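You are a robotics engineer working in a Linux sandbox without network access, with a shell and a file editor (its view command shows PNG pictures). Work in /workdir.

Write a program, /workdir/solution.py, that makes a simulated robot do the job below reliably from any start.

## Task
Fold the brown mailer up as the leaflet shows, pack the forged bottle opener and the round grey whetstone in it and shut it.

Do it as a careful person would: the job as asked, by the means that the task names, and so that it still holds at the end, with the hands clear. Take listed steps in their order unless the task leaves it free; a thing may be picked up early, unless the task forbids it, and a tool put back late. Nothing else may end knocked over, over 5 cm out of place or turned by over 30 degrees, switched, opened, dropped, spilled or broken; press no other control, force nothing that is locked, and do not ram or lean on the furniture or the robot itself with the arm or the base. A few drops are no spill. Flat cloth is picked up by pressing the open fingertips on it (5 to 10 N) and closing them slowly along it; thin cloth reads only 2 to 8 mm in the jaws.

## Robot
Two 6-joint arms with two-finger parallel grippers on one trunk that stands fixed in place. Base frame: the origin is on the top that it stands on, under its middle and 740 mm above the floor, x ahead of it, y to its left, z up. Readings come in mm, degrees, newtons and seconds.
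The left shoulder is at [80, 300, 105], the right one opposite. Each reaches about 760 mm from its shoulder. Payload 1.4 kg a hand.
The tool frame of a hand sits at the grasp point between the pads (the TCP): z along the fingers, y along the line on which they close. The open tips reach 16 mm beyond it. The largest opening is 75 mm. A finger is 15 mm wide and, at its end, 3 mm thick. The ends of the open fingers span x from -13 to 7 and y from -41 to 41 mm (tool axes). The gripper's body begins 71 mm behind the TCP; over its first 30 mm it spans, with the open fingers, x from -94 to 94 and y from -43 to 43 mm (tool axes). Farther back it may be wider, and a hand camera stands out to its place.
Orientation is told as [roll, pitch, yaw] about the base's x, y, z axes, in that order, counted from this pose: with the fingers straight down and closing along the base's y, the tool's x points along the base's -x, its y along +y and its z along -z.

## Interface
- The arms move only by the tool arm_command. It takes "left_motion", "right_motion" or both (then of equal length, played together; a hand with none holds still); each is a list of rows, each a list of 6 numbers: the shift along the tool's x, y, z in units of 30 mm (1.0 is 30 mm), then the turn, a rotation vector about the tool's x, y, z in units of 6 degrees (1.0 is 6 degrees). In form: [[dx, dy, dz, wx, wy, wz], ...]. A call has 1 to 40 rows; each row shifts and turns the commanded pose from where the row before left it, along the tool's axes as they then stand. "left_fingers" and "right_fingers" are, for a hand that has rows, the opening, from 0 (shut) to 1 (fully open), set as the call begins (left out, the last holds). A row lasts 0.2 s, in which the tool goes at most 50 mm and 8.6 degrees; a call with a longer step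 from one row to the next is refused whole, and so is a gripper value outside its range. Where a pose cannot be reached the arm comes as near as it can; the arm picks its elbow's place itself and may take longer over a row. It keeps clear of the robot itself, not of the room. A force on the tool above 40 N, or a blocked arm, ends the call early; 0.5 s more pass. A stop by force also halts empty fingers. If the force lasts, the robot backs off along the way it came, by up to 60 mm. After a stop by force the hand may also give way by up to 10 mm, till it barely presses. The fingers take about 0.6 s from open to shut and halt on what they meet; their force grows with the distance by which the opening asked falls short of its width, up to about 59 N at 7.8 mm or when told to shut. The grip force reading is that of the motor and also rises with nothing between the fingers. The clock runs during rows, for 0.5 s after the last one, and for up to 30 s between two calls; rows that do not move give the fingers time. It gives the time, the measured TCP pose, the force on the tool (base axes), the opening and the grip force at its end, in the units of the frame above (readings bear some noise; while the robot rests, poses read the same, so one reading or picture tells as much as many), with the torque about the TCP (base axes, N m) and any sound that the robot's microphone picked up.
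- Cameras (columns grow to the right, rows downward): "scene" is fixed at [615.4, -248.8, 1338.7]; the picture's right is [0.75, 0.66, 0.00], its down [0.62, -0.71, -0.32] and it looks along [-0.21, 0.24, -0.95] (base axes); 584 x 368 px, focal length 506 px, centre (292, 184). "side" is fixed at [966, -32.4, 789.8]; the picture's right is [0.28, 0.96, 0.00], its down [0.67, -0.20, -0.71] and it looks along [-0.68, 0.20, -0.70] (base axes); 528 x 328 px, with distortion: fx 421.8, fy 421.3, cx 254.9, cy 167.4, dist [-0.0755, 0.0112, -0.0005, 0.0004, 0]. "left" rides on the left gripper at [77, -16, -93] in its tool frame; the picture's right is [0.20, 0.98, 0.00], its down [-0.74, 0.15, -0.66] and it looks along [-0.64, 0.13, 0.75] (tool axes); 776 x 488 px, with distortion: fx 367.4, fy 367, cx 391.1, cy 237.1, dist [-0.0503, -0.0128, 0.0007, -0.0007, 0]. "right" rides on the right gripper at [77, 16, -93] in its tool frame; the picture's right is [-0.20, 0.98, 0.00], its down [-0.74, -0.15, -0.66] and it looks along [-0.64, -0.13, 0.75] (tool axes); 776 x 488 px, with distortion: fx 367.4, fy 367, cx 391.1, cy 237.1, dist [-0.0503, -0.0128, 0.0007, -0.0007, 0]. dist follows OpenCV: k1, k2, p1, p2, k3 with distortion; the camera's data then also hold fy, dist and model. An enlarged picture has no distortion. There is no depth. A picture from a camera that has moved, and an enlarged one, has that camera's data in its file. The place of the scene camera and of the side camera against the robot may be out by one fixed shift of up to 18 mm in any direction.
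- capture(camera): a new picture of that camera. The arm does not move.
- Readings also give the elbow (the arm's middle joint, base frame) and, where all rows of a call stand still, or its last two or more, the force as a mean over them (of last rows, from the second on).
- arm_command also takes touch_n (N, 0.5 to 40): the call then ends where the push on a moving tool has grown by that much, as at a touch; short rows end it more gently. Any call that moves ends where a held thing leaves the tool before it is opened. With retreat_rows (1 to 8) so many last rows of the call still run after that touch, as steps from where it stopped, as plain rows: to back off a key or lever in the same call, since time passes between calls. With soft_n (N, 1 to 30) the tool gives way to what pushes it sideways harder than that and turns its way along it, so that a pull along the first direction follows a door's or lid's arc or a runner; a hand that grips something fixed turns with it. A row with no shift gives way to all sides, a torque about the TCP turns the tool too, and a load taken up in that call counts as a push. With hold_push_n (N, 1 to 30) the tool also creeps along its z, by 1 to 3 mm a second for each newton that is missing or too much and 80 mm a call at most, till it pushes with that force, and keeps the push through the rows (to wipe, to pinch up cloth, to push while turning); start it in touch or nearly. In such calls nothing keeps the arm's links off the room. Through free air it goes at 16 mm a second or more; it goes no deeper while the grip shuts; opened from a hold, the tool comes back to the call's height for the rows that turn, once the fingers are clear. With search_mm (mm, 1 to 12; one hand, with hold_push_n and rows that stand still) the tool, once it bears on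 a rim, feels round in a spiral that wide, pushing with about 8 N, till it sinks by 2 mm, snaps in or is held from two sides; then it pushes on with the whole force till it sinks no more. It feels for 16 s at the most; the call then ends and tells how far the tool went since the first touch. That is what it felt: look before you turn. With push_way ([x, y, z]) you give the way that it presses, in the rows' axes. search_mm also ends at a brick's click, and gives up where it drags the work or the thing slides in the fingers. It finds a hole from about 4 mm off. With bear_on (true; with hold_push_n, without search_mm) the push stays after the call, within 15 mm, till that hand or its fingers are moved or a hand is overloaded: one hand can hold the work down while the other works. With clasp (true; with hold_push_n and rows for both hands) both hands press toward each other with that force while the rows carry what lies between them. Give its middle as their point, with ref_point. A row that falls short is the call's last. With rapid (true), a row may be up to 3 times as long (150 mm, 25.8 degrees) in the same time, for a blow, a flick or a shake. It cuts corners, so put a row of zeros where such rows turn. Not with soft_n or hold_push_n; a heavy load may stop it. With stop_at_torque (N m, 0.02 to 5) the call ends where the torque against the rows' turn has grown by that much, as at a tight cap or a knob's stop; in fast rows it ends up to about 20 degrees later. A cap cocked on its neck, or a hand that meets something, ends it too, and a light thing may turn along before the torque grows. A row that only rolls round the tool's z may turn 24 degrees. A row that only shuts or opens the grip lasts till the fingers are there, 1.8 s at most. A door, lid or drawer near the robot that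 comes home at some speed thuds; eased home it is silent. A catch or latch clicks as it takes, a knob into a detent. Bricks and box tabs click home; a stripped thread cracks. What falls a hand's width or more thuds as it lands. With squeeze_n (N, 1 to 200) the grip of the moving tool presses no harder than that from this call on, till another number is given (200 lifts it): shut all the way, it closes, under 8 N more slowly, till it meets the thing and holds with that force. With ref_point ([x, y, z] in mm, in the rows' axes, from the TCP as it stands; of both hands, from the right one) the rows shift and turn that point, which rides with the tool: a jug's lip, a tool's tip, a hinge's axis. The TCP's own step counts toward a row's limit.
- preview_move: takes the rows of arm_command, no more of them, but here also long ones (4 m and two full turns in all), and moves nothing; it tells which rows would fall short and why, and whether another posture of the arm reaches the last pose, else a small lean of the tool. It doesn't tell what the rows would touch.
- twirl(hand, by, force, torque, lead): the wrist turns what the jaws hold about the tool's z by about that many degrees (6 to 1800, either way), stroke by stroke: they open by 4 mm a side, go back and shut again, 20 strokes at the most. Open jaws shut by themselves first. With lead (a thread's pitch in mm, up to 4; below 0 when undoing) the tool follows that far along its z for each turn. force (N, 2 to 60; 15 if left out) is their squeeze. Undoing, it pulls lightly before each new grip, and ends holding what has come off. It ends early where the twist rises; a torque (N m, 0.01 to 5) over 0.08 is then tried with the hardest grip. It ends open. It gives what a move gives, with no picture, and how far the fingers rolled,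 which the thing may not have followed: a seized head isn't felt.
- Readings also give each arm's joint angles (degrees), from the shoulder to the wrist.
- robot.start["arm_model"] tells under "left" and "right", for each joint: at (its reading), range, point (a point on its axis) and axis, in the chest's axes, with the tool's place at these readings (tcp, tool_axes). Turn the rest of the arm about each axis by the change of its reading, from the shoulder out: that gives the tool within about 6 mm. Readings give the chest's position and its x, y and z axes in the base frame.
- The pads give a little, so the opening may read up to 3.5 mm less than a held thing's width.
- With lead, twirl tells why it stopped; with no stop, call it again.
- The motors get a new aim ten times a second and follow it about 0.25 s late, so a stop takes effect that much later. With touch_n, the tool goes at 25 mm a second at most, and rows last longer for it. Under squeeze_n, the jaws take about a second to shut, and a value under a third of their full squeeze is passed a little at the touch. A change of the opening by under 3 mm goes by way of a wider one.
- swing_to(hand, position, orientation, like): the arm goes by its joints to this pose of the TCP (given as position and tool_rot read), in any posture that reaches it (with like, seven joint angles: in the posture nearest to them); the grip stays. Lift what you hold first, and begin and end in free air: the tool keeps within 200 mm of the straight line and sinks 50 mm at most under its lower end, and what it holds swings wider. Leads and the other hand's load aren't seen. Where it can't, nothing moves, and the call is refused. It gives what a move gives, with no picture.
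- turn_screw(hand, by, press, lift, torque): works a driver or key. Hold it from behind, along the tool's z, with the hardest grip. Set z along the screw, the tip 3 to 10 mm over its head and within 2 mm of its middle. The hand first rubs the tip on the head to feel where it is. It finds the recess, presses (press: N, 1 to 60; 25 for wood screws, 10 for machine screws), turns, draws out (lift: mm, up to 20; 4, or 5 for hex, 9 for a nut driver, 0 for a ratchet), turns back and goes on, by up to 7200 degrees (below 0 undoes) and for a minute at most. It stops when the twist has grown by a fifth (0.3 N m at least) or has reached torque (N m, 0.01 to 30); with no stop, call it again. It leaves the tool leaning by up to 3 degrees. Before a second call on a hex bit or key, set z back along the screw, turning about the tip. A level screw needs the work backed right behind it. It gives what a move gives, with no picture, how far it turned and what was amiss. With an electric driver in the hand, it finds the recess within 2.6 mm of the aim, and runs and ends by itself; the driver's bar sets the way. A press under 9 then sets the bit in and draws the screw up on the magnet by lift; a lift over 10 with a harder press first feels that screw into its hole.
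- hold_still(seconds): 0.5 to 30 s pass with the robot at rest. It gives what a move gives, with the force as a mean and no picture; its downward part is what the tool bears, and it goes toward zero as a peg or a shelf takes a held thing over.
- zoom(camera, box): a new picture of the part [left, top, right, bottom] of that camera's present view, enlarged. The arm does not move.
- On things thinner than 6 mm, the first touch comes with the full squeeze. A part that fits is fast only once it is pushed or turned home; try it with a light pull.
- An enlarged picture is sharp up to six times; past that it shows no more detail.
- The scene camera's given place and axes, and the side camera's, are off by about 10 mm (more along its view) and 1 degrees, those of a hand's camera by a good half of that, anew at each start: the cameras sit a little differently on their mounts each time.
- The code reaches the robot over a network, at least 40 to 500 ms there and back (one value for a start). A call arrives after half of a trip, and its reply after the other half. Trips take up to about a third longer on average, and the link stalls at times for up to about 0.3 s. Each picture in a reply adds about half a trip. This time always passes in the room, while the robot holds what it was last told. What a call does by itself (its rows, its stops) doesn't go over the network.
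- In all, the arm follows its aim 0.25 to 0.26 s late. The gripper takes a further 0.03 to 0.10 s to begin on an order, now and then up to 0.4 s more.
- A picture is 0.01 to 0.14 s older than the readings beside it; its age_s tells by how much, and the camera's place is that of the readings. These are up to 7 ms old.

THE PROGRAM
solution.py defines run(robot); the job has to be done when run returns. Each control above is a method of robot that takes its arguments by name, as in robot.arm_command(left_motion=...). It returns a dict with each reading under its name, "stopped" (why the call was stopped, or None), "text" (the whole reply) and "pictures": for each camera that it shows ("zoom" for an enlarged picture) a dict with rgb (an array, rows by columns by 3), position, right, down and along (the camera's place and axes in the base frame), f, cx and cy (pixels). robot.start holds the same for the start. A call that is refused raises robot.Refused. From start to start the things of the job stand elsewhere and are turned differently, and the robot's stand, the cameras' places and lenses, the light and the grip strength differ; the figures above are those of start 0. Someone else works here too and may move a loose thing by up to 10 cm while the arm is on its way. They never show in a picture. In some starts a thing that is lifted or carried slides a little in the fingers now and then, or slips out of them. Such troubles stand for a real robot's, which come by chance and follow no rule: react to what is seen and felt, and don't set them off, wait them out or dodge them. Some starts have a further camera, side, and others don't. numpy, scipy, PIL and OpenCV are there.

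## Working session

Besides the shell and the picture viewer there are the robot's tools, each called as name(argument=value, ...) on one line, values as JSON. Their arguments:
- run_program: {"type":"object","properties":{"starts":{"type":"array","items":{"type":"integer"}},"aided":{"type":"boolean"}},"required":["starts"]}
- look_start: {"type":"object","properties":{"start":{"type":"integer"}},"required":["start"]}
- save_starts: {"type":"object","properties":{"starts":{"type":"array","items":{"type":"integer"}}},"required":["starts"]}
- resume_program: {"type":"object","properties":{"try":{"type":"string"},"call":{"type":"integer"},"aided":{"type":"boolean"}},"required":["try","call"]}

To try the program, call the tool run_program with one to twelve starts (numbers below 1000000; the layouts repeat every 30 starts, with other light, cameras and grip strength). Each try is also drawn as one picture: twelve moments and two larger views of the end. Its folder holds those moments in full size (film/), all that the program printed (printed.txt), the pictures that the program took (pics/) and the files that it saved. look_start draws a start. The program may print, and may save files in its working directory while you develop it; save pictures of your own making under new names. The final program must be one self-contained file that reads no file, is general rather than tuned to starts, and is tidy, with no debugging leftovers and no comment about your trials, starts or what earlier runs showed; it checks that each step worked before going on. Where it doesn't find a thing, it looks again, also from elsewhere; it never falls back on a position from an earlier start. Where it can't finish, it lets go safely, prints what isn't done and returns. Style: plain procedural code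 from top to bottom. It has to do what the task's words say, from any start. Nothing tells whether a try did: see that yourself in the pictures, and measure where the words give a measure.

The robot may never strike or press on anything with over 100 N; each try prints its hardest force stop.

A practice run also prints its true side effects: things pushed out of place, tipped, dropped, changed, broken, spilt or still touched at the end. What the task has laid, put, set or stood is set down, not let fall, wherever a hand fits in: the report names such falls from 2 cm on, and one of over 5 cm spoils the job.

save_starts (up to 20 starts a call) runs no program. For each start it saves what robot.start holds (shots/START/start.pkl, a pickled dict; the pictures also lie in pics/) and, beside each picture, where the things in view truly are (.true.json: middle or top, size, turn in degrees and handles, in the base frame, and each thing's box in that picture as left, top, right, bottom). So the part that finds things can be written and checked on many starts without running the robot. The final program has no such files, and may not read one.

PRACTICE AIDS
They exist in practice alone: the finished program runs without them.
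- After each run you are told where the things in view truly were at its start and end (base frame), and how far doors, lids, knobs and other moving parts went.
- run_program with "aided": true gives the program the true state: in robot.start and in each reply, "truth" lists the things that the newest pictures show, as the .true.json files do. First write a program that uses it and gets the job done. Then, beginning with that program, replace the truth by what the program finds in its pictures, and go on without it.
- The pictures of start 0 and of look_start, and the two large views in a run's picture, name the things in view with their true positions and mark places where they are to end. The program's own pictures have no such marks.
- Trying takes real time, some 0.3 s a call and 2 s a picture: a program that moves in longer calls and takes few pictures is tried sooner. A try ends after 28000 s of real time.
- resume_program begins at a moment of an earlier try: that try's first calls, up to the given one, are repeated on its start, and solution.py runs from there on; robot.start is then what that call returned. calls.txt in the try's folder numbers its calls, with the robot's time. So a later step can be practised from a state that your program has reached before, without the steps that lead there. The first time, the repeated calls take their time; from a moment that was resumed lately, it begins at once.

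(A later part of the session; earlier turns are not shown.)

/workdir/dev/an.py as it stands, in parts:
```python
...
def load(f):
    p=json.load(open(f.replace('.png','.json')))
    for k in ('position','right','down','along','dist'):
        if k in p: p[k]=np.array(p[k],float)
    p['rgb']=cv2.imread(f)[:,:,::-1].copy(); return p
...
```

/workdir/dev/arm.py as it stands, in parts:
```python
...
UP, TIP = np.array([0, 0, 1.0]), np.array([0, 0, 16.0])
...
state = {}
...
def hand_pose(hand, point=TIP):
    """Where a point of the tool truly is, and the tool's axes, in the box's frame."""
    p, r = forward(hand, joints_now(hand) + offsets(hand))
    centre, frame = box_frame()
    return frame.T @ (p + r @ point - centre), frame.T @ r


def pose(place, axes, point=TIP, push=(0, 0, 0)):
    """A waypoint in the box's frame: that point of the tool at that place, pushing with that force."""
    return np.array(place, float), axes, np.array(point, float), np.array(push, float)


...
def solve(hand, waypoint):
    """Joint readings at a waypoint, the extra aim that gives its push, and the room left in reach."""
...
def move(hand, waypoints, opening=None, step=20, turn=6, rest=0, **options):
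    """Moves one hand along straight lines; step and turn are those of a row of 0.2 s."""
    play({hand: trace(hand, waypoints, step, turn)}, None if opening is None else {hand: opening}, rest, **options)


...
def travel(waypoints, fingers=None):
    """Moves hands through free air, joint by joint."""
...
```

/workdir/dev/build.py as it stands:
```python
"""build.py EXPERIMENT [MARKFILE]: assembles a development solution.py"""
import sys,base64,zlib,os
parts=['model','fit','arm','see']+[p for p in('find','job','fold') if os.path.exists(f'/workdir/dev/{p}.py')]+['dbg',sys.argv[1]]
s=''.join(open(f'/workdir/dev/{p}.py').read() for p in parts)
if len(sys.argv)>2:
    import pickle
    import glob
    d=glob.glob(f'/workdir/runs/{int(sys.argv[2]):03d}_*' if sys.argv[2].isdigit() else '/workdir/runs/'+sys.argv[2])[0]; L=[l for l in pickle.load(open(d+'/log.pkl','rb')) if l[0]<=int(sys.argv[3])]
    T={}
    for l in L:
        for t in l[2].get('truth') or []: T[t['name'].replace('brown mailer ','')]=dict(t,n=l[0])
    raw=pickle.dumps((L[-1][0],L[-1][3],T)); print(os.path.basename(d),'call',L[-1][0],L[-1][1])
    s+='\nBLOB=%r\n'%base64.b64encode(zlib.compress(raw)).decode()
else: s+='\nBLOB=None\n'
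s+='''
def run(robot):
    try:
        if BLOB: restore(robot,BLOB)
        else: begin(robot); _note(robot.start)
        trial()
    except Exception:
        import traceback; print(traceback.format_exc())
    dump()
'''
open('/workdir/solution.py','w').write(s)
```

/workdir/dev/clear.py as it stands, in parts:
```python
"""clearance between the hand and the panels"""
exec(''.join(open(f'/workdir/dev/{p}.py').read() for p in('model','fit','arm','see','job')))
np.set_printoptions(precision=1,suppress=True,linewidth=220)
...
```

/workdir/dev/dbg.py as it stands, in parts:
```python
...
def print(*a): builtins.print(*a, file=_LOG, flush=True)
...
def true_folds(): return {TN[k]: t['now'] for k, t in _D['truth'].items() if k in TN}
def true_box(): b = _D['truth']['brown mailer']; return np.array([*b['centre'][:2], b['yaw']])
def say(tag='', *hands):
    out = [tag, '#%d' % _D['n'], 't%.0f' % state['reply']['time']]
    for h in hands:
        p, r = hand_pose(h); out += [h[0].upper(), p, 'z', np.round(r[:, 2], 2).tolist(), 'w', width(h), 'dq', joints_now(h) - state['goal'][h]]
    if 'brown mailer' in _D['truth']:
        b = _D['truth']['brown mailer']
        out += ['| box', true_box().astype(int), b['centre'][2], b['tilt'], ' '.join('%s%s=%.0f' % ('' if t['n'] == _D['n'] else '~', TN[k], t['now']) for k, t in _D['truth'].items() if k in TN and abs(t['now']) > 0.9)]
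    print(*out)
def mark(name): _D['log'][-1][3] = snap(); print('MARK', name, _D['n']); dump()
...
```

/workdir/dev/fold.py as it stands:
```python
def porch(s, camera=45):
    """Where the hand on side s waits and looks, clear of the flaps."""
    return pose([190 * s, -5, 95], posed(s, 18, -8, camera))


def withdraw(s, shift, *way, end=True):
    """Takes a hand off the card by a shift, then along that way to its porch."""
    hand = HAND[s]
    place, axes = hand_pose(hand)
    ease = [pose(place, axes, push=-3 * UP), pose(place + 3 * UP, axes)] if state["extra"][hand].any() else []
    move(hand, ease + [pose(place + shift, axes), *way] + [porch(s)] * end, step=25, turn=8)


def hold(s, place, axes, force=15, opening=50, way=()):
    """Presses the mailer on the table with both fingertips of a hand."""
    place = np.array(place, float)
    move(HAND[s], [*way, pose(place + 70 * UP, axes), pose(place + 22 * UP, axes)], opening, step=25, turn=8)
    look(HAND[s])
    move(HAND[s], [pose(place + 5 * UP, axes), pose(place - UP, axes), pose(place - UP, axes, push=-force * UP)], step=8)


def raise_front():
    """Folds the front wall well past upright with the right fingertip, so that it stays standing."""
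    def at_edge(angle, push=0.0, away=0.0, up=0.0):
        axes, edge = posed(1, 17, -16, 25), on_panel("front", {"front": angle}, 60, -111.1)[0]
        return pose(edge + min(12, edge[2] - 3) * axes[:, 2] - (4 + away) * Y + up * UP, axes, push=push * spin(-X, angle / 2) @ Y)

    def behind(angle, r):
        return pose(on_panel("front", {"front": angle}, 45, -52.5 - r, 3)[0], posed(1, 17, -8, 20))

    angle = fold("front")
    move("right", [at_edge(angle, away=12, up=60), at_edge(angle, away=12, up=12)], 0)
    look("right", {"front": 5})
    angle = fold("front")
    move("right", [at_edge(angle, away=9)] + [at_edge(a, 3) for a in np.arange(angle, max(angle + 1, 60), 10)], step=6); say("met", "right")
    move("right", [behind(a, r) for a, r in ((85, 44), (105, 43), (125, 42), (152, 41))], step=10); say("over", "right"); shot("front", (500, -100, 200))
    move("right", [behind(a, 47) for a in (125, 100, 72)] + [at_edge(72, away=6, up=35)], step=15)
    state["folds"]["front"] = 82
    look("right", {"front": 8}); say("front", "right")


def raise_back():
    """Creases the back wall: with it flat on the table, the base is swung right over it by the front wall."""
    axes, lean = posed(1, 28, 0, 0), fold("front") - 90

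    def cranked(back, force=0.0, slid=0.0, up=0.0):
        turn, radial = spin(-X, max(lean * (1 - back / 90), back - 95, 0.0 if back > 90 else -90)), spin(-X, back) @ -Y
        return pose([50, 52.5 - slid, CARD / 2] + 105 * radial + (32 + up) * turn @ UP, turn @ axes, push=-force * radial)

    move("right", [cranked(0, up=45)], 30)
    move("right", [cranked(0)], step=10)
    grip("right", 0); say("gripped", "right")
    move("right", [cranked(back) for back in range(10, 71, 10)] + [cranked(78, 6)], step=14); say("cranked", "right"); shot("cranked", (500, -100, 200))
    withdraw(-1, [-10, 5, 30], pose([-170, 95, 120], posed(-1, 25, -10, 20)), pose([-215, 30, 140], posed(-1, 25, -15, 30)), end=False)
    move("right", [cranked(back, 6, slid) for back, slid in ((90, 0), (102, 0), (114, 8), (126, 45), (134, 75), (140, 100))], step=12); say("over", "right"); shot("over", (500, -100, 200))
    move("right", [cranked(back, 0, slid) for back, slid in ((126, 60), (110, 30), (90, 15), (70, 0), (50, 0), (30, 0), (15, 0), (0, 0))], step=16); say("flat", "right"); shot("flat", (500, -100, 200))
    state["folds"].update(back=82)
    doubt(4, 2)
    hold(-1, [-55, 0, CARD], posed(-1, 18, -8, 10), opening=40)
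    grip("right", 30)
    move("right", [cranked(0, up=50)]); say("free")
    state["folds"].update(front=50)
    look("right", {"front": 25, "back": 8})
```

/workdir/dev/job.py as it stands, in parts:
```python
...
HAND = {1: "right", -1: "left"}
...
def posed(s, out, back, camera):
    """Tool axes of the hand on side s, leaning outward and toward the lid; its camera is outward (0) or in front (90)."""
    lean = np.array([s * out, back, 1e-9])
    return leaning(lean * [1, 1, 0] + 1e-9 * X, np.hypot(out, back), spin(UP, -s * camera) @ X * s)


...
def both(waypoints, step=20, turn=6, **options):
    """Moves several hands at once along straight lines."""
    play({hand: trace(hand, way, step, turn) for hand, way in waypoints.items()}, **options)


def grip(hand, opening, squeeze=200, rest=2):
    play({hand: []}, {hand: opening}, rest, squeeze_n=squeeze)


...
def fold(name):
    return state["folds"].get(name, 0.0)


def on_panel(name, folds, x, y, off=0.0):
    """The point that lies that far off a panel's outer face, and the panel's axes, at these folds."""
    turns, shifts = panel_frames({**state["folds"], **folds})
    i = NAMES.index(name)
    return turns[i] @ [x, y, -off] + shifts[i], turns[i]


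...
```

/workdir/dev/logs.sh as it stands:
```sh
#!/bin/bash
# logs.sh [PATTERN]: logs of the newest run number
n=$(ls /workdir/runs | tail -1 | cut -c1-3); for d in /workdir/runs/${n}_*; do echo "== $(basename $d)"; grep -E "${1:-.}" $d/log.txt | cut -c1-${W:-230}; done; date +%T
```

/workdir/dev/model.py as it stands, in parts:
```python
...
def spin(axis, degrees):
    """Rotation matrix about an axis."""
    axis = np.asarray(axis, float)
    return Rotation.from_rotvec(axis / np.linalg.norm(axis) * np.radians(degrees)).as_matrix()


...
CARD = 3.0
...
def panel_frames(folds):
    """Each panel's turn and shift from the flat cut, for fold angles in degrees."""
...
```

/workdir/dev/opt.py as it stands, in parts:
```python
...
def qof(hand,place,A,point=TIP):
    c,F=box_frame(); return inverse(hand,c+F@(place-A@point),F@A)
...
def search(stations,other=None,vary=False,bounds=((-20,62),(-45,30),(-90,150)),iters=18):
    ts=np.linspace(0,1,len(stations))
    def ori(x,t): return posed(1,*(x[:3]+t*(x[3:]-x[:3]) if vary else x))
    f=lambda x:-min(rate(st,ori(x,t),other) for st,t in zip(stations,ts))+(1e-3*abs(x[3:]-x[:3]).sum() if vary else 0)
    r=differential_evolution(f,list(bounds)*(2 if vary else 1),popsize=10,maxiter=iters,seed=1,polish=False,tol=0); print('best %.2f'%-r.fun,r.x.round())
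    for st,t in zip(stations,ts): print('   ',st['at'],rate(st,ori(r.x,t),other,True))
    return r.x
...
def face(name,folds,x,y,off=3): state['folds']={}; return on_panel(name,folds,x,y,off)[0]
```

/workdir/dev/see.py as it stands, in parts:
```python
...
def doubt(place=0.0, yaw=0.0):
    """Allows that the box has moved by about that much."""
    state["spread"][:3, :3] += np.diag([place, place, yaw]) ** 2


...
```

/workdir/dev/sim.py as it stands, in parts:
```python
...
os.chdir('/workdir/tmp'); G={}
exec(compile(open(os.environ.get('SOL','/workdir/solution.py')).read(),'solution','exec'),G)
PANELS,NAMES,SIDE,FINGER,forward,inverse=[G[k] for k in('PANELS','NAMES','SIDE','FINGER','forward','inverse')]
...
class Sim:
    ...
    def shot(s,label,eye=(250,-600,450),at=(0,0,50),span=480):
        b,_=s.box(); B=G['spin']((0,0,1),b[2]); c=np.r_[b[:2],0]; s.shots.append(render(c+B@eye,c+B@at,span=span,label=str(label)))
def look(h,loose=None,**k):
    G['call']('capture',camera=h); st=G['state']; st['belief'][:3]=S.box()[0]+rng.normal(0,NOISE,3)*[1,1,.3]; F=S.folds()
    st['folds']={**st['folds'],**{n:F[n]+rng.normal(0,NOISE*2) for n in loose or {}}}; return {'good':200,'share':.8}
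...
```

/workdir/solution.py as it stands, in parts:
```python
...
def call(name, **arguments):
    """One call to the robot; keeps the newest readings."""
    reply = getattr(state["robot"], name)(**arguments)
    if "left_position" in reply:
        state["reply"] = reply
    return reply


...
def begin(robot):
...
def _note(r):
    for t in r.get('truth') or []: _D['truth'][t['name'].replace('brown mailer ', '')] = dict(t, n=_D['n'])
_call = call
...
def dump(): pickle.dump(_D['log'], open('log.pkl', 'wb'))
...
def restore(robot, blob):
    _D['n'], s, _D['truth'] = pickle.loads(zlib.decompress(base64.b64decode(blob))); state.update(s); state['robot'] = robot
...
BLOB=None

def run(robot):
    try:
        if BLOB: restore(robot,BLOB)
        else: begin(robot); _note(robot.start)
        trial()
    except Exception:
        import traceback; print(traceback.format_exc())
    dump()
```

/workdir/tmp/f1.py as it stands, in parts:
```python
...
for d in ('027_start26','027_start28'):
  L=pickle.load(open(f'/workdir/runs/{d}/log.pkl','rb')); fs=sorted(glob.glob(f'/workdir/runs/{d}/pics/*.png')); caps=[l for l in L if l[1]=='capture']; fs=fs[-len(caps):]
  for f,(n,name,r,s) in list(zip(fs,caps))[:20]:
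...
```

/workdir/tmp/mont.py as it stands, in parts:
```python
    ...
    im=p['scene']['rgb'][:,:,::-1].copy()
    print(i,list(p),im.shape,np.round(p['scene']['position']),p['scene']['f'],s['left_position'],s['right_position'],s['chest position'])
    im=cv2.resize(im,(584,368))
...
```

```bash
cd /workdir; cat > tmp/o4.py <<'E'
exec(open('/workdir/dev/opt.py').read())
def geo(back,roll,slid):
    T,S=panel_frames({'back':back,'front':90+roll-back}); R=spin(-X,back); c=np.array([0,52.5,1.5])
    return R@T,(S-c)@R.T+c-[0,slid,0]
def grasp(back,roll,slid,x,out):
    R=spin(-X,roll); return np.array([x,52.5-slid,1.5])+spin(-X,back)@[0,-105,0]+32*R@UP,R@posed(1,out,0,0)
for slid in (0,45):
  for back,roll in((90,18),(102,22)):
    for px,py in((80,100),(120,98)):
        other=qof('right',*grasp(back,roll,slid,50,38))[0]
        st=[dict(at=np.array([px,py-slid,3.]),T=geo(back,roll,slid),free=('back','back ear+','lid','wing+'))]
        print(slid,back,roll,px,end=' '); search(st,other,bounds=((0,60),(-10,45),(-90,120)),iters=10)
for out in (30,38,45):
  for slid in (0,45,80):
    print(out,slid,[(b,max(r for r in range(-20,80,2) if qof('right',*grasp(b,r,slid,50,out))[1]>2)) for b in (60,90,110,125,138)])
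E
time python3 tmp/o4.py
```

```text
0 90 18 80 best 2.00 [26. 21. -6.]
    [ 80. 100.   3.] cam/table=3.4 reach=4.1 self right fore/left railA=6.4
0 90 18 120 best 2.00 [37. 26. 20.]
    [120.  98.   3.] cam/inner+=2.6 cam/table=2.8 reach=3.2
0 102 22 80 best 2.00 [35. 28.  6.]
    [ 80. 100.   3.] cam/table=2.1 reach=3.2 self right railA/left fingB=7.4
0 102 22 120 best 2.00 [30. 27.  6.]
    [120.  98.   3.] reach=2.7 cam/table=3.0 self right railA/left fingB=10.0
45 90 18 80 best 2.00 [  8.  24. -13.]
    [80. 55.  3.] self right fore/left railA=2.3 reach=2.6 f-1/table=4.7
45 90 18 120 best 2.00 [38. 31. 16.]
    [120.  53.   3.] cam/table=2.2 reach=3.2 self right railA/left fingB=11.1
45 102 22 80 best 2.00 [34. 32.  9.]
    [80. 55.  3.] cam/table=2.3 reach=3.5 self right railA/left fingB=7.3
45 102 22 120 best 2.00 [38. 26. 14.]
    [120.  53.   3.] cam/table=2.1 cam/inner+=2.2 reach=4.3
30 0 [(60, 36), (90, 26), (110, 22), (125, 20), (138, 20)]
30 45 [(60, 44), (90, 32), (110, 28), (125, 26), (138, 28)]
30 80 [(60, 52), (90, 38), (110, 34), (125, 32), (138, 32)]
38 0 [(60, 44), (90, 32), (110, 28), (125, 26), (138, 26)]
38 45 [(60, 52), (90, 40), (110, 36), (125, 34), (138, 34)]
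38 80 [(60, 60), (90, 46), (110, 42), (125, 40), (138, 40)]
45 0 [(60, 52), (90, 38), (110, 34), (125, 32), (138, 32)]
45 45 [(60, 60), (90, 46), (110, 42), (125, 40), (138, 40)]
45 80 [(60, 68), (90, 54), (110, 48), (125, 46), (138, 46)]
real	0m7.009s
user	0m6.904s
sys	0m0.059s
```

```bash
cd /workdir; python3 - <<'E'
s=open('dev/fold.py').read()
i=s.index('def raise_back')
s=s[:i]+'''def raise_back():
    """Creases the back wall: with it flat on the table, the base is swung right over it by the front wall."""
    axes, lean = posed(1, 48, 0, 0), fold("front") - 90

    def cranked(back, force=0.0, slid=0.0, away=0.0):
        turn, radial = spin(-X, min(lean + 0.45 * back, 31 + slid / 6)), spin(-X, back) @ -Y
        place = [35, 52.5 - slid, CARD / 2] + 105 * radial + turn @ (32 * UP - away * axes[:, 2])
        return pose(place, turn @ axes, push=-force * radial)

    move("right", [cranked(0, away=65)], 30)
    look("right", {"front": 5})
    lean = fold("front") - 90
    move("right", [cranked(0)], step=10)
    grip("right", 0); say("gripped", "right")
    move("right", [cranked(back, back / 12) for back in range(10, 101, 10)], step=14); say("cranked", "right", "left"); shot("cranked", (500, -100, 200))
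    withdraw(-1, [-20, 15, 22], pose([-215, 130, 90], posed(-1, 30, 15, 8)), pose([-270, 90, 130], posed(-1, 25, 0, 8)), end=False); say("left", "right")
    for back, slid in ((112, 0), (122, 5), (132, 22), (141, 40)):
        move("right", [cranked(back, 6, slid)], step=12); say("over", "right")
    shot("over", (500, -100, 200))
    move("right", [cranked(back, 0, slid) for back, slid in ((126, 30), (110, 20), (90, 15), (70, 0), (50, 0), (30, 0), (15, 0), (0, 0))], step=16); say("flat", "right"); shot("flat", (500, -100, 200))
    state["folds"].update(back=82)
    doubt(4, 2)
    hold(-1, [-55, 0, CARD], posed(-1, 18, -8, 10), opening=40, way=[porch(-1)])
    grip("right", 30)
    move("right", [cranked(0, away=65)]); say("free")
    state["folds"].update(front=50)
    look("right", {"front": 25, "back": 8}); say("free"); shot("free", (500, -100, 200))
'''
open('dev/fold.py','w').write(s)
E
cat > dev/e17.py <<'E'
def trial():
    if not BLOB: state['belief'][:3]=true_box(); state['folds']=true_folds()
    travel({HAND[s]:[porch(s)] for s in HAND})
    hold(-1, [-80, 85, CARD], posed(-1, 33, 26, 8), opening=0)
    raise_front(); mark('front'); raise_back(); mark('back')
E
python3 dev/build.py e17; python3 dev/sim.py 230 4 -90 front=22 | cut -c1-220
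```

```text
met #7 t15 R [ 65.6 -87.8  34.7] z [-0.26, 0.27, -0.93] w 0 dq [-0.1  0.2  0.4  1.5  0.2 -0.2] | box [235   0 -87] 2 0 front=49
over #8 t18 R [ 51.2 -27.   29. ] z [-0.28, 0.11, -0.95] w 0 dq [ 0.1 -0.9 -0.4  2.9 -1.1  0.3] | box [235   0 -86] 1 0 front=128
front #10 t20 R [ 47.1 -87.4  80.6] z [-0.27, 0.29, -0.92] w 0 dq [-0.   0.   0.  -0.  -0.1 -0.1] | box [235   0 -86] 1 0 ~front=71
MARK front 10
gripped #14 t28 R [ 34.9 -63.8  31.4] z [-0.74, 0.23, -0.63] w 2.7 dq [ 0.1  0.   0.  -0.1  0.1  0.1] | box [235   0 -86] 1 0 front=70
cranked #15 t33 R [ 36.4  54.2 131.5] z [-0.72, -0.37, -0.58] w 2.5 dq [ 1.1  0.7  1.2  5.8 -1.8 -0.5] L [-77.1  81.4   6. ] z [0.51, -0.45, -0.73] w 0 dq [ 0.1 -0.2 -0.1  0.5 -1.2 -0.1] | box [281   0 -85] 53 80 front=4
left #16 t37 R [ 46.8  80.6 110.4] z [-0.68, -0.31, -0.66] w 2.6 dq [ 0.1  1.9  1.1  1.3  3.9 -1.4] | box [344 -12 -85] 47 37 front=79 back=35 outer+=-3 outer-=2 front ear-=1 back ear-=2 wing-=5
over #17 t39 R [ 41.5 101.6 110.1] z [-0.7, -0.36, -0.61] w 2.6 dq [ 0.4  1.2  1.1  0.9  2.4 -0.8] | box [361  -6 -83] 47 37 front=85 back=34 outer+=-4 outer-=3 front ear-=2 back ear-=3 wing-=5
over #18 t40 R [ 39.3 108.9 105.6] z [-0.71, -0.4, -0.58] w 2.6 dq [ 0.5  1.1  1.1  2.   1.4 -0.8] | box [366  -3 -83] 45 36 front=89 back=34 outer+=-4 outer-=3 front ear-=2 back ear-=3 wing-=5
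over #19 t41 R [ 36.8 107.8  97.1] z [-0.72, -0.42, -0.55] w 2.6 dq [ 0.6  0.9  1.   1.8  0.7 -0.8] | box [366   0 -83] 40 32 front=95 back=31 outer+=-4 outer-=2 front ear-=1 back ear-=3 wing-=4
over #20 t43 R [ 35.4 102.4  87.3] z [-0.73, -0.45, -0.52] w 2.3 dq [ 0.6  0.7  1.   1.8  0.1 -0.9] | box [360   2 -83] 35 28 front=102 back=29 lid=-1 outer+=-3 outer-=2 back ear-=2 wing-=4
flat #21 t47 R [ 28.5 -62.6  37. ] z [-0.76, 0.23, -0.61] w 2.6 dq [ 0.   0.4 -0.4 -1.5 -0.6  0.2] | box [237   2 -87] 5 2 front=69 back=30 outer+=-3 outer-=2 top-=1 back ear-=2 wing-=4
free #26 t58 | box [236   0 -87] 1 0 front=68 back=24 lid=-6 back ear-=2 wing-=2
free #27 t58 | box [236   0 -87] 1 0 ~front=68 ~back=24 ~lid=-6 ~back ear-=2 ~wing-=2
MARK back 27
 sim 58 s, real 8 s
```

```bash
cd /workdir; python3 - <<'E'
s=open('dev/fold.py').read()
s=s.replace("push=-force * radial)","push=-force * radial + drive * spin(-X, back) @ UP)")
s=s.replace("def cranked(back, force=0.0, slid=0.0, away=0.0):","def cranked(back, force=0.0, drive=0.0, slid=0.0, away=0.0):")
s=s.replace("[cranked(back, back / 12) for back in range(10, 101, 10)]","[cranked(back, back / 18, 0.5 + back / 40) for back in range(8, 109, 10)]")
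s=s.replace("[cranked(back, 6, slid)]","[cranked(back, 6, back / 36, slid)]").replace("((112, 0), (122, 5)","((122, 5)")
s=s.replace("cranked(back, 0, slid)","cranked(back, 0, 0, slid)")
open('dev/fold.py','w').write(s)
E
python3 dev/build.py e17; python3 dev/sim.py 230 4 -90 front=22 | cut -c1-220 | tail -n +5
```

```text
gripped #14 t28 R [ 34.9 -63.8  31.4] z [-0.74, 0.23, -0.63] w 2.7 dq [ 0.1  0.   0.  -0.1  0.1  0.1] | box [235   0 -86] 1 0 front=70
cranked #15 t34 R [ 34.9  94.9 130.8] z [-0.74, -0.33, -0.58] w 2.5 dq [ 0.1  0.1  0.2  1.1 -0.7  0. ] L [-77.4  81.2   6. ] z [0.51, -0.45, -0.73] w 0 dq [ 0.1 -0.2 -0.1  0.6 -1.1 -0.1] | box [301   2 -86] 52 104 front=
left #16 t38 R [ 35.5  94.8 130.2] z [-0.74, -0.33, -0.58] w 2.4 dq [-0.1  0.3  0.   1.3 -0.8  0.7] | box [302   2 -87] 52 103 front=17 back=104
over #17 t39 R [ 34.8 114.5 123.7] z [-0.75, -0.36, -0.55] w 2.5 dq [-0.2 -0.2 -0.   1.5 -1.3  0.9] | box [312   3 -87] 50 113 front=11 back=113
over #18 t40 R [ 34.5 110.6 122.2] z [-0.76, -0.39, -0.52] w 2.5 dq [-0.3 -0.8 -0.7  3.1 -2.1  1.6] | box [306   4 -87] 50 113 front=15 back=113 outer+=-1
over #19 t42 R [ 33.7  99.4 119.4] z [-0.78, -0.43, -0.46] w 2.6 dq [-0.5 -1.2 -0.5  5.3 -4.   2.6] | box [292   4 -88] 49 114 front=20 back=114
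flat #20 t46 R [ 32.2 -64.   32.7] z [-0.75, 0.23, -0.62] w 2.7 dq [-0.   0.4 -0.2 -0.6 -0.5  0.1] | box [234   0 -87] 3 1 front=70 back=54 lid=-1 outer-=2
free #25 t57 | box [234  -1 -86] 1 0 front=67 back=47 lid=-6
free #26 t57 | box [234  -1 -86] 1 0 ~front=67 ~back=47 ~lid=-6
MARK back 26
 sim 57 s, real 8 s
```

```bash
cd /workdir; python3 - <<'E'
s=open('dev/fold.py').read()
i=s.index('def raise_back')
s=s[:i]+'''def raise_back():
    """Creases the back wall: with it flat on the table, the base is swung right over it by the front wall."""
    axes, lean = posed(1, 48, 0, 0), fold("front") - 90
    pin, pin_axes = hand_pose("left")

    def cranked(back, slid=0.0, press=0.0, drive=0.0, away=0.0):
        base = spin(-X, back)
        for roll in np.arange(lean + 0.45 * back, lean - 20, -1):
            turn = spin(-X, roll)
            place = [35, 52.5 - slid, CARD / 2] + base @ Y * -105 + turn @ (32 * UP - away * axes[:, 2])
            waypoint = pose(place, turn @ axes, push=base @ (press * Y + drive * UP))
            if solve("right", waypoint)[2] > 1.5:
                break
        return waypoint

    move("right", [cranked(0, away=65)], 30)
    look("right", {"front": 5})
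    lean = fold("front") - 90
    move("right", [cranked(0)], step=10)
    grip("right", 0); say("gripped", "right")
    backs = np.arange(5, 61, 5)
    both({"right": [cranked(back, 0.75 * back, back / 18, 0.5 + back / 40) for back in backs],
          "left": [pose([pin[0], pin[1] - 0.75 * back, CARD - 1], pin_axes, push=[0, -min(back / 3, 5), -11]) for back in backs]}, 50, 30); say("dragged", "right", "left")
    slid = pin[1] - hand_pose("left")[0][1]
    move("right", [cranked(back, slid, back / 18, 0.5 + back / 40) for back in range(68, 109, 10)], step=14); say("cranked", "right", "left"); shot("cranked", (500, -100, 200))
    withdraw(-1, [-20, 15, 22], pose([-215, 95, 90], posed(-1, 30, 15, 8)), pose([-260, 70, 130], posed(-1, 25, 0, 8)), end=False); say("left", "right")
    for back in (120, 132, 143):
        move("right", [cranked(back, slid, 5, back / 32)], step=12); say("over", "right")
    shot("over", (500, -100, 200))
    move("right", [cranked(back, slid) for back in (126, 110, 90)] + [cranked(back, slid * back / 80) for back in (70, 50, 30, 15, 0)], step=16); say("flat", "right"); shot("flat", (500, -100, 200))
    state["folds"].update(back=82)
    doubt(4, 2)
    hold(-1, [-55, 0, CARD], posed(-1, 18, -8, 10), opening=40, way=[porch(-1)])
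    grip("right", 30)
    move("right", [cranked(0, away=65)]); say("free")
    state["folds"].update(front=50)
    look("right", {"front": 25, "back": 8}); say("free"); shot("free", (500, -100, 200))
'''
open('dev/fold.py','w').write(s)
E
python3 dev/build.py e17; python3 dev/sim.py 230 4 -90 front=22 | cut -c1-250 | tail -n +5
```

```text
gripped #14 t28 R [ 34.9 -63.8  31.4] z [-0.74, 0.23, -0.63] w 2.7 dq [ 0.1  0.   0.  -0.1  0.1  0.1] | box [235   0 -86] 1 0 front=70
dragged #15 t32 R [ 37.3 -37.9 119.8] z [-0.73, -0.07, -0.68] w 2.6 dq [-0.2  0.4  0.3 -0.1  0.9 -0.8] L [-75.1  42.9   6.2] z [0.53, -0.43, -0.73] w 0 dq [-0.2 -0.6 -0.5 -0.6 -0.3 -0. ] | box [224  -3 -86] 45 56 front=40 back=56
cranked #16 t35 R [ 37.5  53.  131.6] z [-0.74, -0.34, -0.58] w 2.5 dq [-0.1 -0.1  0.2  2.1 -0.6  0.2] L [-75.   38.1   6.1] z [0.52, -0.44, -0.73] w 0 dq [ 0.1 -0.6 -0.1 -0.3 -0.7  0.2] | box [262  -1 -87] 53 101 front=20 back=101
   SIM HIT {'left rail/front': 2.1}
left #17 t39 R [ 37.4  54.1 130.8] z [-0.74, -0.34, -0.58] w 2.5 dq [-0.2  0.2  0.   2.  -0.7  0.7] | box [264  -1 -87] 53 101 front=20 back=101
over #18 t40 R [ 37.6  82.2 120.2] z [-0.74, -0.37, -0.56] w 2.5 dq [-0.4  0.  -0.   0.7 -0.   1. ] | box [277   0 -88] 48 117 front=8 back=117
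over #19 t42 R [ 37.6 102.1 104.9] z [-0.74, -0.41, -0.53] w 2.5 dq [-0.3  0.1  0.1  0.6 -0.   0.9] | box [285   0 -88] 42 130 front=-1 back=130
over #20 t43 R [ 38.9 108.2  95.3] z [-0.74, -0.43, -0.51] w 2.4 dq [-0.3 -0.1  0.2  2.9 -0.5  0.6] | box [286   0 -88] 37 137 front=-6 back=137
flat #21 t48 R [ 30.7 -63.1  36.6] z [-0.76, 0.23, -0.61] w 2.7 dq [ 0.  -0.2 -0.2 -0.8 -0.4  0. ] | box [237   0 -87] 5 2 front=69 back=67 lid=-2 outer+=-3 outer-=2
free #26 t58 | box [237  -2 -87] 1 0 front=67 back=61 lid=-6
free #27 t58 | box [237  -2 -87] 1 0 ~front=67 ~back=61 ~lid=-6
MARK back 27
 sim 59 s, real 8 s
```

```bash
cd /workdir; cat > dev/build.py <<'E'
"""build.py EXPERIMENT [RUN:CALL|RUN:MARK ...]: assembles a development solution.py"""
import sys,base64,zlib,os,pickle,glob,re
parts=['model','fit','arm','see']+[p for p in('find','job','fold','pack') if os.path.exists(f'/workdir/dev/{p}.py')]+['dbg',sys.argv[1]]
s=''.join(open(f'/workdir/dev/{p}.py').read() for p in parts); B=[]
for a in sys.argv[2:]:
    r,c=a.split(':')
    for d in sorted(glob.glob(f'/workdir/runs/{int(r):03d}_*' if r.isdigit() else '/workdir/runs/'+r)):
        m=[c] if c.isdigit() else re.findall(r'MARK %s (\d+)'%c,open(d+'/log.txt').read())
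        if not m: continue
        L=[l for l in pickle.load(open(d+'/log.pkl','rb')) if l[0]<=int(m[-1])]; T={}
        for l in L:
            for t in l[2].get('truth') or []: T[t['name'].replace('brown mailer ','')]=dict(t,n=l[0])
        R=L[-1][3]['reply']; print(os.path.basename(d),'call',L[-1][0],L[-1][1])
        B.append((list(map(float,[*R['left_elbow'],*R['right_elbow'],*R['left_position'],*R['right_position']])),base64.b64encode(zlib.compress(pickle.dumps((L[-1][0],L[-1][3],T)))).decode()))
s+='\nBLOB=%r\n'%B
s+='''
def run(robot):
    try:
        if BLOB:
            R=robot.start; k=np.r_[R['left_elbow'],R['right_elbow'],R['left_position'],R['right_position']] if 'left_elbow' in R else 0
            restore(robot,min(BLOB,key=lambda b:np.abs(np.array(b[0])-k).sum())[1])
        else: begin(robot); _note(robot.start)
        trial()
    except Exception:
        import traceback; print(traceback.format_exc()[-700:])
    dump()
'''
open('/workdir/solution.py','w').write(s)
E
sed -i 's/withdraw(-1, \[-20, 15, 22\], pose(\[-215, 95, 90\]/withdraw(-1, [-25, 22, 15], pose([-215, 100, 80]/' dev/fold.py
python3 dev/build.py e17 030_start26:prised 030_start17:prised 030_start3:prised
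```

```text
030_start26 call 99 capture
030_start17 call 99 capture
030_start3 call 105 capture
```

resume_program(try="030_start26", call=99, aided=true)

```text
start 26: the program ran to its end; ended at 170 s after 27 calls; force stops 0; side effects: post box is still touched; picture: runs/031_start26/film.png
truly, at the start (base frame, mm): brown mailer middle [181.0, 28.0, 2.0], turned 66.0 degrees; forged bottle opener middle [218.0, -428.0, 9.0], turned -115.0 degrees; brown mailer inside top [177.0, 30.0, 3.0], turned 66.0 degrees; round grey whetstone middle [204.0, 360.0, 9.0], turned 132.0 degrees; brown mailer right inner wall middle [260.0, 204.0, 2.0], turned to 0.0 degrees (shut 90.0, open 0.0); brown mailer right wall top middle [247.0, 175.0, 2.0], turned to 0.0 degrees (shut 90.0, open 0.0); brown mailer right front ear middle [302.0, 103.0, 2.0], turned to -0.0 degrees (shut 90.0, open 0.0); brown mailer right outer wall middle [233.0, 145.0, 2.0], turned to -0.0 degrees (shut 90.0, open 0.0); brown mailer right back ear middle [155.0, 169.0, 2.0], turned to 0.0 degrees (shut 90.0, open 0.0); brown mailer front wall middle [255.0, -5.0, 2.0], turned to -0.0 degrees (shut 90.0, open 0.0); brown mailer right lid wing middle [77.0, 194.0, 2.0], turned to 0.0 degrees (shut 90.0, open 0.0); brown mailer left front ear middle [206.0, -112.0, 2.0], turned to -0.0 degrees (shut 90.0, open 0.0); brown mailer left inner wall middle [101.0, -148.0, 2.0], turned to 0.0 degrees (shut 90.0, open 0.0); brown mailer back wall middle [106.0, 62.0, 2.0], turned to -0.0 degrees (shut 90.0, open 0.0); brown mailer left wall top middle [115.0, -118.0, 2.0], turned to 0.0 degrees (shut 90.0, open 0.0); brown mailer left outer wall middle [128.0, -89.0, 2.0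], turned to -0.0 degrees (shut 90.0, open 0.0)
truly, at the end (base frame, mm): brown mailer middle [217.0, -11.0, 2.0], turned -75.0 degrees; forged bottle opener middle [218.0, -428.0, 9.0], turned -115.0 degrees; brown mailer inside top [220.0, -10.0, 3.0], turned -75.0 degrees; round grey whetstone middle [204.0, 360.0, 9.0], turned 132.0 degrees; brown mailer left back ear middle [264.0, 124.0, 2.0], turned to 0.8 degrees (shut 90.0, open 0.0); brown mailer left outer wall middle [184.0, 113.0, 2.0], turned to 0.0 degrees (shut 90.0, open 0.0); brown mailer back wall middle [296.0, 10.0, 2.0], turned to 0.0 degrees (shut 90.0, open 0.0); brown mailer right front ear middle [171.0, -145.0, 13.0], turned to 0.2 degrees (shut 90.0, open 0.0); brown mailer left wall top middle [175.0, 145.0, 2.0], turned to 0.3 degrees (shut 90.0, open 0.0); brown mailer front wall middle [140.0, -31.0, 14.0], turned to 24.8 degrees (shut 90.0, open 0.0); brown mailer left front ear middle [111.0, 83.0, 13.0], turned to 0.4 degrees (shut 90.0, open 0.0); brown mailer right outer wall middle [249.0, -134.0, 2.0], turned to -0.0 degrees (shut 90.0, open 0.0); brown mailer left inner wall middle [167.0, 176.0, 2.0], turned to 0.0 degrees (shut 90.0, open 0.0); brown mailer left lid wing middle [346.0, 136.0, 2.0], turned to 0.2 degrees (shut 90.0, open 0.0); brown mailer right wall top middle [258.0, -166.0, 2.0], turned to 0.5 degrees (shut 90.0, open 0.0); brown mailer lid middle [374.0, 31.0, 2.0], turned to 0.0 degrees (shut 90.0, open 0.0)
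truly, parts that move: brown mailer right inner wall turns from 90 (shut) to 0 (open) degrees: 0 at the start, 0 to 0.1 on the way, 0.1 at the end; brown mailer right wall top turns from 90 (shut) to 0 (open) degrees: 0 at the start, 0 to 0.7 on the way, 0.5 at the end; brown mailer right front ear turns from 90 (shut) to 0 (open) degrees: -0 at the start, -0 to 0.2 on the way, 0.2 at the end; brown mailer right outer wall turns from 90 (shut) to 0 (open) degrees: -0 at the start, -0.2 to 0.3 on the way, -0 at the end; brown mailer right back ear turns from 90 (shut) to 0 (open) degrees: 0 at the start, 0 to 0.4 on the way, 0.4 at the end; brown mailer front wall turns from 90 (shut) to 0 (open) degrees: -0 at the start, -0 to 52.9 on the way, 24.8 at the end; brown mailer right lid wing turns from 90 (shut) to 0 (open) degrees: 0 at the start, 0 to 0.3 on the way, 0.3 at the end; brown mailer left front ear turns from 90 (shut) to 0 (open) degrees: -0 at the start, -0 to 0.4 on the way, 0.4 at the end
```

```bash
cd /workdir; W=250 dev/logs.sh
```

```text
== 031_start26
   look left 102 good 355 0.69 chg [ 0.9 -1.1  1.7 -0.5 -3.3 -1.1] box [234.    2.3 -90.5] dq [ 0.5 -0.7  0.9 -1.   0.9  1.5] 
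   look right 105 good 405 0.67 chg [ 0.1 -0.5  0.3  1.9 -2.4 -2.4] box [234.4   2.6 -90.4] dq [-0.7  0.3  1.   1.4  0.1  1.1] front=23(0)
met #106 t135 R [ 67.3 -94.9  31.4] z [-0.26, 0.26, -0.93] w 0.0 dq [ 0.3 -0.4  1.   1.4 -0.5  0.1] | box [243   0 -87] 5.0 4 front=36 back=4
over #107 t137 R [ 82.1 -83.4  21.4] z [-0.18, -0.12, -0.98] w 0.0 dq [ 1.7 -1.   1.7 12.1 -9.1  2. ] | box [253  -3 -82] 2.0 0 front=35
   look right 109 FAILED
front #109 t140 R [ 57.5 -80.1  80.8] z [-0.29, 0.28, -0.92] w 0.0 dq [ 0.5 -0.5  0.4 -0.1  0.6  0.7] | box [258  -5 -80] 2.0 0 front=25
MARK front 109
   look right 111 FAILED
gripped #113 t145 R [ 38.5 -58.9  28.5] z [-0.73, 0.09, -0.67] w 0.0 dq [ 0.2  0.   0.5  0.3  0.4 -0.1] | box [258  -5 -80] 2.0 0 front=25
dragged #114 t148 R [ 37.3 -16.7 116.2] z [-0.74, -0.15, -0.66] w 0.0 dq [-0.8  0.2  0.4 -2.3  3.3 -1.4] L [-84.6  37.4   5.3] z [0.52, -0.43, -0.74] w 0.0 dq [-0.   0.   0.   1.8 -0.9  0.3] | box [217 -11 -75] 2.0 0 front=25
cranked #115 t151 R [47.  64.4 97.6] z [-0.7, -0.41, -0.59] w 0.0 dq [-0.5  0.8  2.1 -3.6  5.5 -1.9] L [-84.7  37.2   5.2] z [0.52, -0.43, -0.74] w 0.0 dq [-0.   0.   0.1  1.8 -0.9  0.2] | box [217 -11 -75] 2.0 0 ~front=25
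left #116 t154 R [46.9 64.7 97.6] z [-0.7, -0.41, -0.59] w 0.0 dq [-0.6  0.8  2.1 -3.7  5.5 -1.9] | box [217 -11 -75] 2.0 0 front=25
over #117 t155 R [45.4 84.3 87.6] z [-0.7, -0.46, -0.54] w 0.0 dq [-0.3  0.6  2.  -4.1  4.9 -1.6] | box [217 -11 -75] 2.0 0 front=25
over #118 t156 R [46.7 97.5 74.8] z [-0.7, -0.47, -0.54] w 0.0 dq [-0.2  0.6  2.3 -3.4  5.  -1.3] | box [217 -11 -75] 2.0 0 front=25
over #119 t157 R [ 47.5 105.6  59. ] z [-0.69, -0.49, -0.54] w 0.0 dq [ 0.1  0.8  2.6 -2.6  5.1 -1.3] | box [217 -11 -75] 2.0 0 ~front=25
flat #120 t162 R [ 37.  -58.7  32.6] z [-0.74, 0.09, -0.67] w 0.0 dq [ 0.3 -0.5  0.1  0.7  0.2 -0.2] | box [217 -11 -75] 2.0 0 front=25
   look left 122 FAILED
free #125 t170 | box [217 -11 -75] 2.0 0 front=25
   look right 126 FAILED
free #126 t170 | box [217 -11 -75] 2.0 0 front=25
MARK back 126
18:25:12
```

```bash
cd /workdir; python3 - <<'E'
s=open('dev/fold.py').read()
i=s.index('def raise_front'); j=s.index('def raise_back')
s=s[:i]+'''def behind_front(angle, out, push=0.0, away=0.0, up=0.0, opening=40):
    """The right hand's nearer finger on the front wall: at its edge while it is low, then on its outer face."""
    axes = posed(1, out, 0, 0)
    axes = spin(X, 15) @ axes
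    depth = np.clip(58.6 * np.sin(np.radians(angle)) - 4, 4, 15) if angle < 75 else 0
    place = on_panel("front", {"front": angle}, 40, -111.1 + 12 * (angle >= 75))[0]
    point = [0, -np.sign(axes[1, 1]) * opening / 2, 16 - depth]
    return pose(place - away * Y + up * UP, axes, point, push * spin(-X, angle - 90 if angle > 90 else -(90 - angle) / 3) @ Y)


def grasp_front():
    """Draws the front wall upright and takes it between the right hand's fingers."""
    angle = fold("front")
    move("right", [behind_front(angle, 30, away=12, up=60), behind_front(angle, 30, away=12, up=14)], 40)
    look("right", {"front": 5})
    angle = fold("front")
    move("right", [behind_front(angle, 30, away=9), behind_front(angle, 30, 1)], step=6); say("met", "right")
    for angles in (np.arange(angle, 50, 8), (54, 64, 74, 88)):
        move("right", [behind_front(a, 24 + a / 4, 2.5) for a in angles], step=6); say("drawn", "right")
    look("right", {"front": 30}); say("drawn", "right")
    move("right", [behind_front(88, 46, opening=12)], 12)


def raise_front():
    """Folds the front wall well past upright with a fingertip, so that it stays standing."""
    angle = fold("front")
    move("right", [behind_front(angle, 22, away=12, up=40), behind_front(angle, 22, away=8)], 40)
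    move("right", [behind_front(a, 22, 3) for a in np.arange(angle, 130, 10)] + [behind_front(142, 22, 4)], step=10); say("over", "right"); shot("front", (500, -100, 200))
    move("right", [behind_front(a, 22) for a in (125, 100, 76)] + [behind_front(76, 22, away=6, up=40)], step=15)
    state["folds"]["front"] = 82
    look("right", {"front": 8}); say("front", "right")


'''+s[j:]
s=s.replace('''    axes, lean = posed(1, 48, 0, 0), fold("front") - 90
    pin, pin_axes = hand_pose("left")
''','''    axes, lean = posed(1, 48, 0, 0), -12
''')
a=s.index('    move("right", [cranked(0, away=65)], 30)'); b=s.index('    backs = np')
s=s[:a]+'''    move("right", [cranked(0)], step=10)
    grip("right", 0); say("gripped", "right")
    state["folds"]["front"] = 90 + lean
    withdraw(-1, 30 * UP, end=False)
    hold(-1, [-80, 85, CARD], posed(-1, 33, 26, 8), opening=0, up=30)
    pin, pin_axes = hand_pose("left")
'''+s[b:]
s=s.replace("opening=50, way=()):","opening=50, way=(), up=70):").replace("pose(place + 70 * UP, axes)","pose(place + up * UP, axes)")
s=s.replace('hold(-1, [-55, 0, CARD], posed(-1, 18, -8, 10), opening=40, way=[porch(-1)])','hold(-1, [-60, 20, CARD], posed(-1, 25, -3, 0), opening=32, way=[porch(-1)], up=90)')
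s=s.replace("[35, 52.5 - slid","[40, 52.5 - slid")
open('dev/fold.py','w').write(s)
E
cat > dev/e17.py <<'E'
def trial():
    if not BLOB: state['belief'][:3]=true_box(); state['folds']=true_folds()
    travel({HAND[s]:[porch(s)] for s in HAND})
    hold(-1, [-60, 10, CARD], posed(-1, 25, 0, 0), opening=60)
    grasp_front(); mark('front'); raise_back(); mark('back'); raise_front(); mark('walls')
E
python3 dev/build.py e17; python3 dev/sim.py 230 4 -90 front=22 | cut -c1-250
```

```text
met #7 t13 R [ 33.  -87.5  12.3] z [-0.5, 0.22, -0.84] w 40.1 dq [ 0.  -0.1 -0.1  0.1 -0.1  0.1] | box [230   3 -90] 1 0 front=16
drawn #8 t16 R [ 31.5 -72.1  38.4] z [-0.59, 0.2, -0.78] w 40.2 dq [ 0.1 -0.2 -0.1  0.5 -0.4  0.2] | box [230   3 -89] 1 0 front=46
drawn #9 t19 R [ 35.3 -36.8  56.3] z [-0.73, 0.17, -0.66] w 40.2 dq [ 0.1  0.1 -0.  -1.1 -0.6  0.2] | box [233   2 -88] 1 0 front=83
drawn #10 t19 R [ 32.3 -41.1  56.3] z [-0.73, 0.2, -0.66] w 40.2 dq [ 0.1  0.1 -0.  -1.1 -0.6  0.2] | box [233   2 -88] 1 0 ~front=83
MARK front 11
gripped #13 t24 R [ 35.9 -59.2  37.2] z [-0.76, 0.13, -0.64] w 2.7 dq [-0.  -0.2 -0.2 -0.7 -0.8 -0.3] | box [234   1 -87] 1 0 front=78
dragged #18 t34 R [ 39.  -30.1 122.8] z [-0.75, -0.15, -0.65] w 2.6 dq [-0.2  0.2 -0.  -1.1  0.6 -1.1] L [-76.1  48.1   6.1] z [0.55, -0.39, -0.74] w 0 dq [-0.3 -0.6 -0.6 -1.1 -0.1 -0.1] | box [231  -3 -87] 45 55 front=48 back=55
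   SIM HIT {'left rail/front': 8.5}
cranked #19 t37 R [ 38.2  58.5 133.5] z [-0.75, -0.42, -0.51] w 2.5 dq [ 0.4 -0.3  0.1  2.1 -1.4 -0.4] L [-76.   41.3   6.1] z [0.55, -0.4, -0.73] w 0 dq [-0.  -0.7  0.  -0.8 -0.8  1.2] | box [266  -2 -87] 53 99 front=30 back=99
   SIM HIT {'left rail/front': 5.1}
left #20 t41 R [ 38.7  67.  131.8] z [-0.76, -0.4, -0.52] w 2.5 dq [-0.3  0.  -0.3  0.7 -1.3  0.4] | box [272  -2 -88] 53 103 front=25 back=103
over #21 t42 R [ 38.8  95.1 117.7] z [-0.76, -0.41, -0.51] w 2.5 dq [-0.5  0.1 -0.1 -1.2 -0.9 -0. ] | box [283  -2 -87] 46 123 front=6 back=123
over #22 t43 R [ 40.3 106.6 103.4] z [-0.75, -0.42, -0.51] w 2.5 dq [-0.3  0.3  0.2  0.1 -0.7 -0.1] | box [287  -3 -88] 39 135 front=-5 back=134
over #23 t44 R [ 40.3 110.   95.1] z [-0.75, -0.43, -0.51] w 2.4 dq [ 0.   0.1  0.3  2.5 -1.2  0.8] | box [285  -2 -89] 38 143 front=-12 back=139 lid=5 back ear-=-1
flat #24 t49 R [ 33.6 -56.   40.9] z [-0.76, 0.15, -0.63] w 2.3 dq [-0.  -0.3 -0.4 -1.4 -0.4 -0.6] | box [244   0 -88] 5 2 front=77 back=70 lid=-1 outer+=-5 outer-=2 back ear-=1
free #29 t60 | box [247  -5 -87] 1 0 front=42 back=64 lid=-6
free #30 t60 | box [247  -5 -87] 1 0 ~front=42 ~back=64 ~lid=-6
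MARK back 30
   SIM SELF 9 right railA/left fore
over #32 t67 R [39.   7.9 41. ] z [-0.38, 0.26, -0.89] w 40.0 dq [-0.2 -0.3 -0.3 -0.4  0.7 -0.5] | box [258  -9 -81] 1 0 front=132 back=65 lid=-5 front ear+=-1 front ear-=-1
front #34 t69 R [ 27.6 -68.   91.4] z [-0.34, 0.28, -0.9] w 40.0 dq [-0.   0.   0.  -0.1 -0.  -0. ] | box [259  -9 -80] 1 0 ~front=70 ~back=64 ~lid=-5 ~front ear+=-1 ~front ear-=-1
MARK walls 34
 sim 70 s, real 11 s
```

```bash
cd /workdir; sed -i 's/np.arange(lean + 0.45 \* back, lean - 20, -1)/np.arange(lean + 0.36 * back + 0.3 * max(back - 110, 0), lean - 20, -1)/' dev/fold.py; python3 dev/build.py e17 030_start26:prised 030_start17:prised 030_start3:prised
```

```text
030_start26 call 99 capture
030_start17 call 99 capture
030_start3 call 105 capture
```

resume_program(try="030_start26", call=99, aided=true)

```text
start 26: the program ran to its end; ended at 180 s after 32 calls; force stops 1, the hardest at 40 N; side effects: post box is still touched; post box front is still touched; picture: runs/032_start26/film.png
truly, at the start (base frame, mm): brown mailer middle [181.0, 28.0, 2.0], turned 66.0 degrees; forged bottle opener middle [218.0, -428.0, 9.0], turned -115.0 degrees; brown mailer inside top [177.0, 30.0, 3.0], turned 66.0 degrees; round grey whetstone middle [204.0, 360.0, 9.0], turned 132.0 degrees; brown mailer right inner wall middle [260.0, 204.0, 2.0], turned to 0.0 degrees (shut 90.0, open 0.0); brown mailer right wall top middle [247.0, 175.0, 2.0], turned to 0.0 degrees (shut 90.0, open 0.0); brown mailer right front ear middle [302.0, 103.0, 2.0], turned to -0.0 degrees (shut 90.0, open 0.0); brown mailer right outer wall middle [233.0, 145.0, 2.0], turned to -0.0 degrees (shut 90.0, open 0.0); brown mailer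 right back ear middle [155.0, 169.0, 2.0], turned to 0.0 degrees (shut 90.0, open 0.0); brown mailer front wall middle [255.0, -5.0, 2.0], turned to -0.0 degrees (shut 90.0, open 0.0); brown mailer right lid wing middle [77.0, 194.0, 2.0], turned to 0.0 degrees (shut 90.0, open 0.0); brown mailer left front ear middle [206.0, -112.0, 2.0], turned to -0.0 degrees (shut 90.0, open 0.0); brown mailer left inner wall middle [101.0, -148.0, 2.0], turned to 0.0 degrees (shut 90.0, open 0.0); brown mailer back wall middle [106.0, 62.0, 2.0], turned to -0.0 degrees (shut 90.0, open 0.0); brown mailer left wall top middle [115.0, -118.0, 2.0], turned to 0.0 degrees (shut 90.0, open 0.0); brown mailer left outer wall middle [128.0, -89.0, 2.0], turned to -0.0 degrees (shut 90.0, open 0.0)
truly, at the end (base frame, mm): brown mailer middle [266.0, -4.0, 3.0], turned -86.0 degrees; forged bottle opener middle [218.0, -428.0, 9.0], turned -115.0 degrees; brown mailer inside top [270.0, -4.0, 4.0], turned -86.0 degrees; round grey whetstone middle [204.0, 360.0, 9.0], turned 132.0 degrees; brown mailer front wall middle [200.0, -9.0, 29.0], turned to 61.9 degrees (shut 90.0, open 0.0); brown mailer left outer wall middle [256.0, 124.0, 2.0], turned to 0.8 degrees (shut 90.0, open 0.0); brown mailer right front ear middle [209.0, -126.0, 29.0], turned to 0.2 degrees (shut 90.0, open 0.0); brown mailer left back ear middle [337.0, 120.0, 2.0], turned to 1.3 degrees (shut 90.0, open 0.0); brown mailer left front ear middle [192.0, 109.0, 26.0], turned to 0.4 degrees (shut 90.0, open 0.0); brown mailer left wall top middle [254.0, 156.0, 2.0], turned to 0.2 degrees (shut 90.0, open 0.0); brown mailer back wall middle [348.0, 2.0, 3.0], turned to -0.0 degrees (shut 90.0, open 0.0); brown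 mailer right outer wall middle [275.0, -132.0, 4.0], turned to -0.0 degrees (shut 90.0, open 0.0); brown mailer left inner wall middle [251.0, 189.0, 2.0], turned to 0.0 degrees (shut 90.0, open 0.0); brown mailer right wall top middle [278.0, -164.0, 5.0], turned to 0.4 degrees (shut 90.0, open 0.0); brown mailer left lid wing middle [420.0, 116.0, 1.0], turned to 0.1 degrees (shut 90.0, open 0.0); brown mailer lid middle [428.0, 8.0, 2.0], turned to -0.5 degrees (shut 90.0, open 0.0)
truly, parts that move: brown mailer right inner wall turns from 90 (shut) to 0 (open) degrees: 0 at the start, 0 to 0.1 on the way, 0 at the end; brown mailer right wall top turns from 90 (shut) to 0 (open) degrees: 0 at the start, 0 to 0.6 on the way, 0.4 at the end; brown mailer right front ear turns from 90 (shut) to 0 (open) degrees: -0 at the start, -0 to 0.2 on the way, 0.2 at the end; brown mailer right outer wall turns from 90 (shut) to 0 (open) degrees: -0 at the start, -0 to 0.8 on the way, -0 at the end; brown mailer right back ear turns from 90 (shut) to 0 (open) degrees: 0 at the start, 0 to 0.8 on the way, 0.8 at the end; brown mailer front wall turns from 90 (shut) to 0 (open) degrees: -0 at the start, -0 to 74.1 on the way, 61.9 at the end; brown mailer right lid wing turns from 90 (shut) to 0 (open) degrees: 0 at the start, 0 to 0.3 on the way, 0.3 at the end; brown mailer left front ear turns from 90 (shut) to 0 (open) degrees: -0 at the start, -0 to 0.4 on the way, 0.4 at the end
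```

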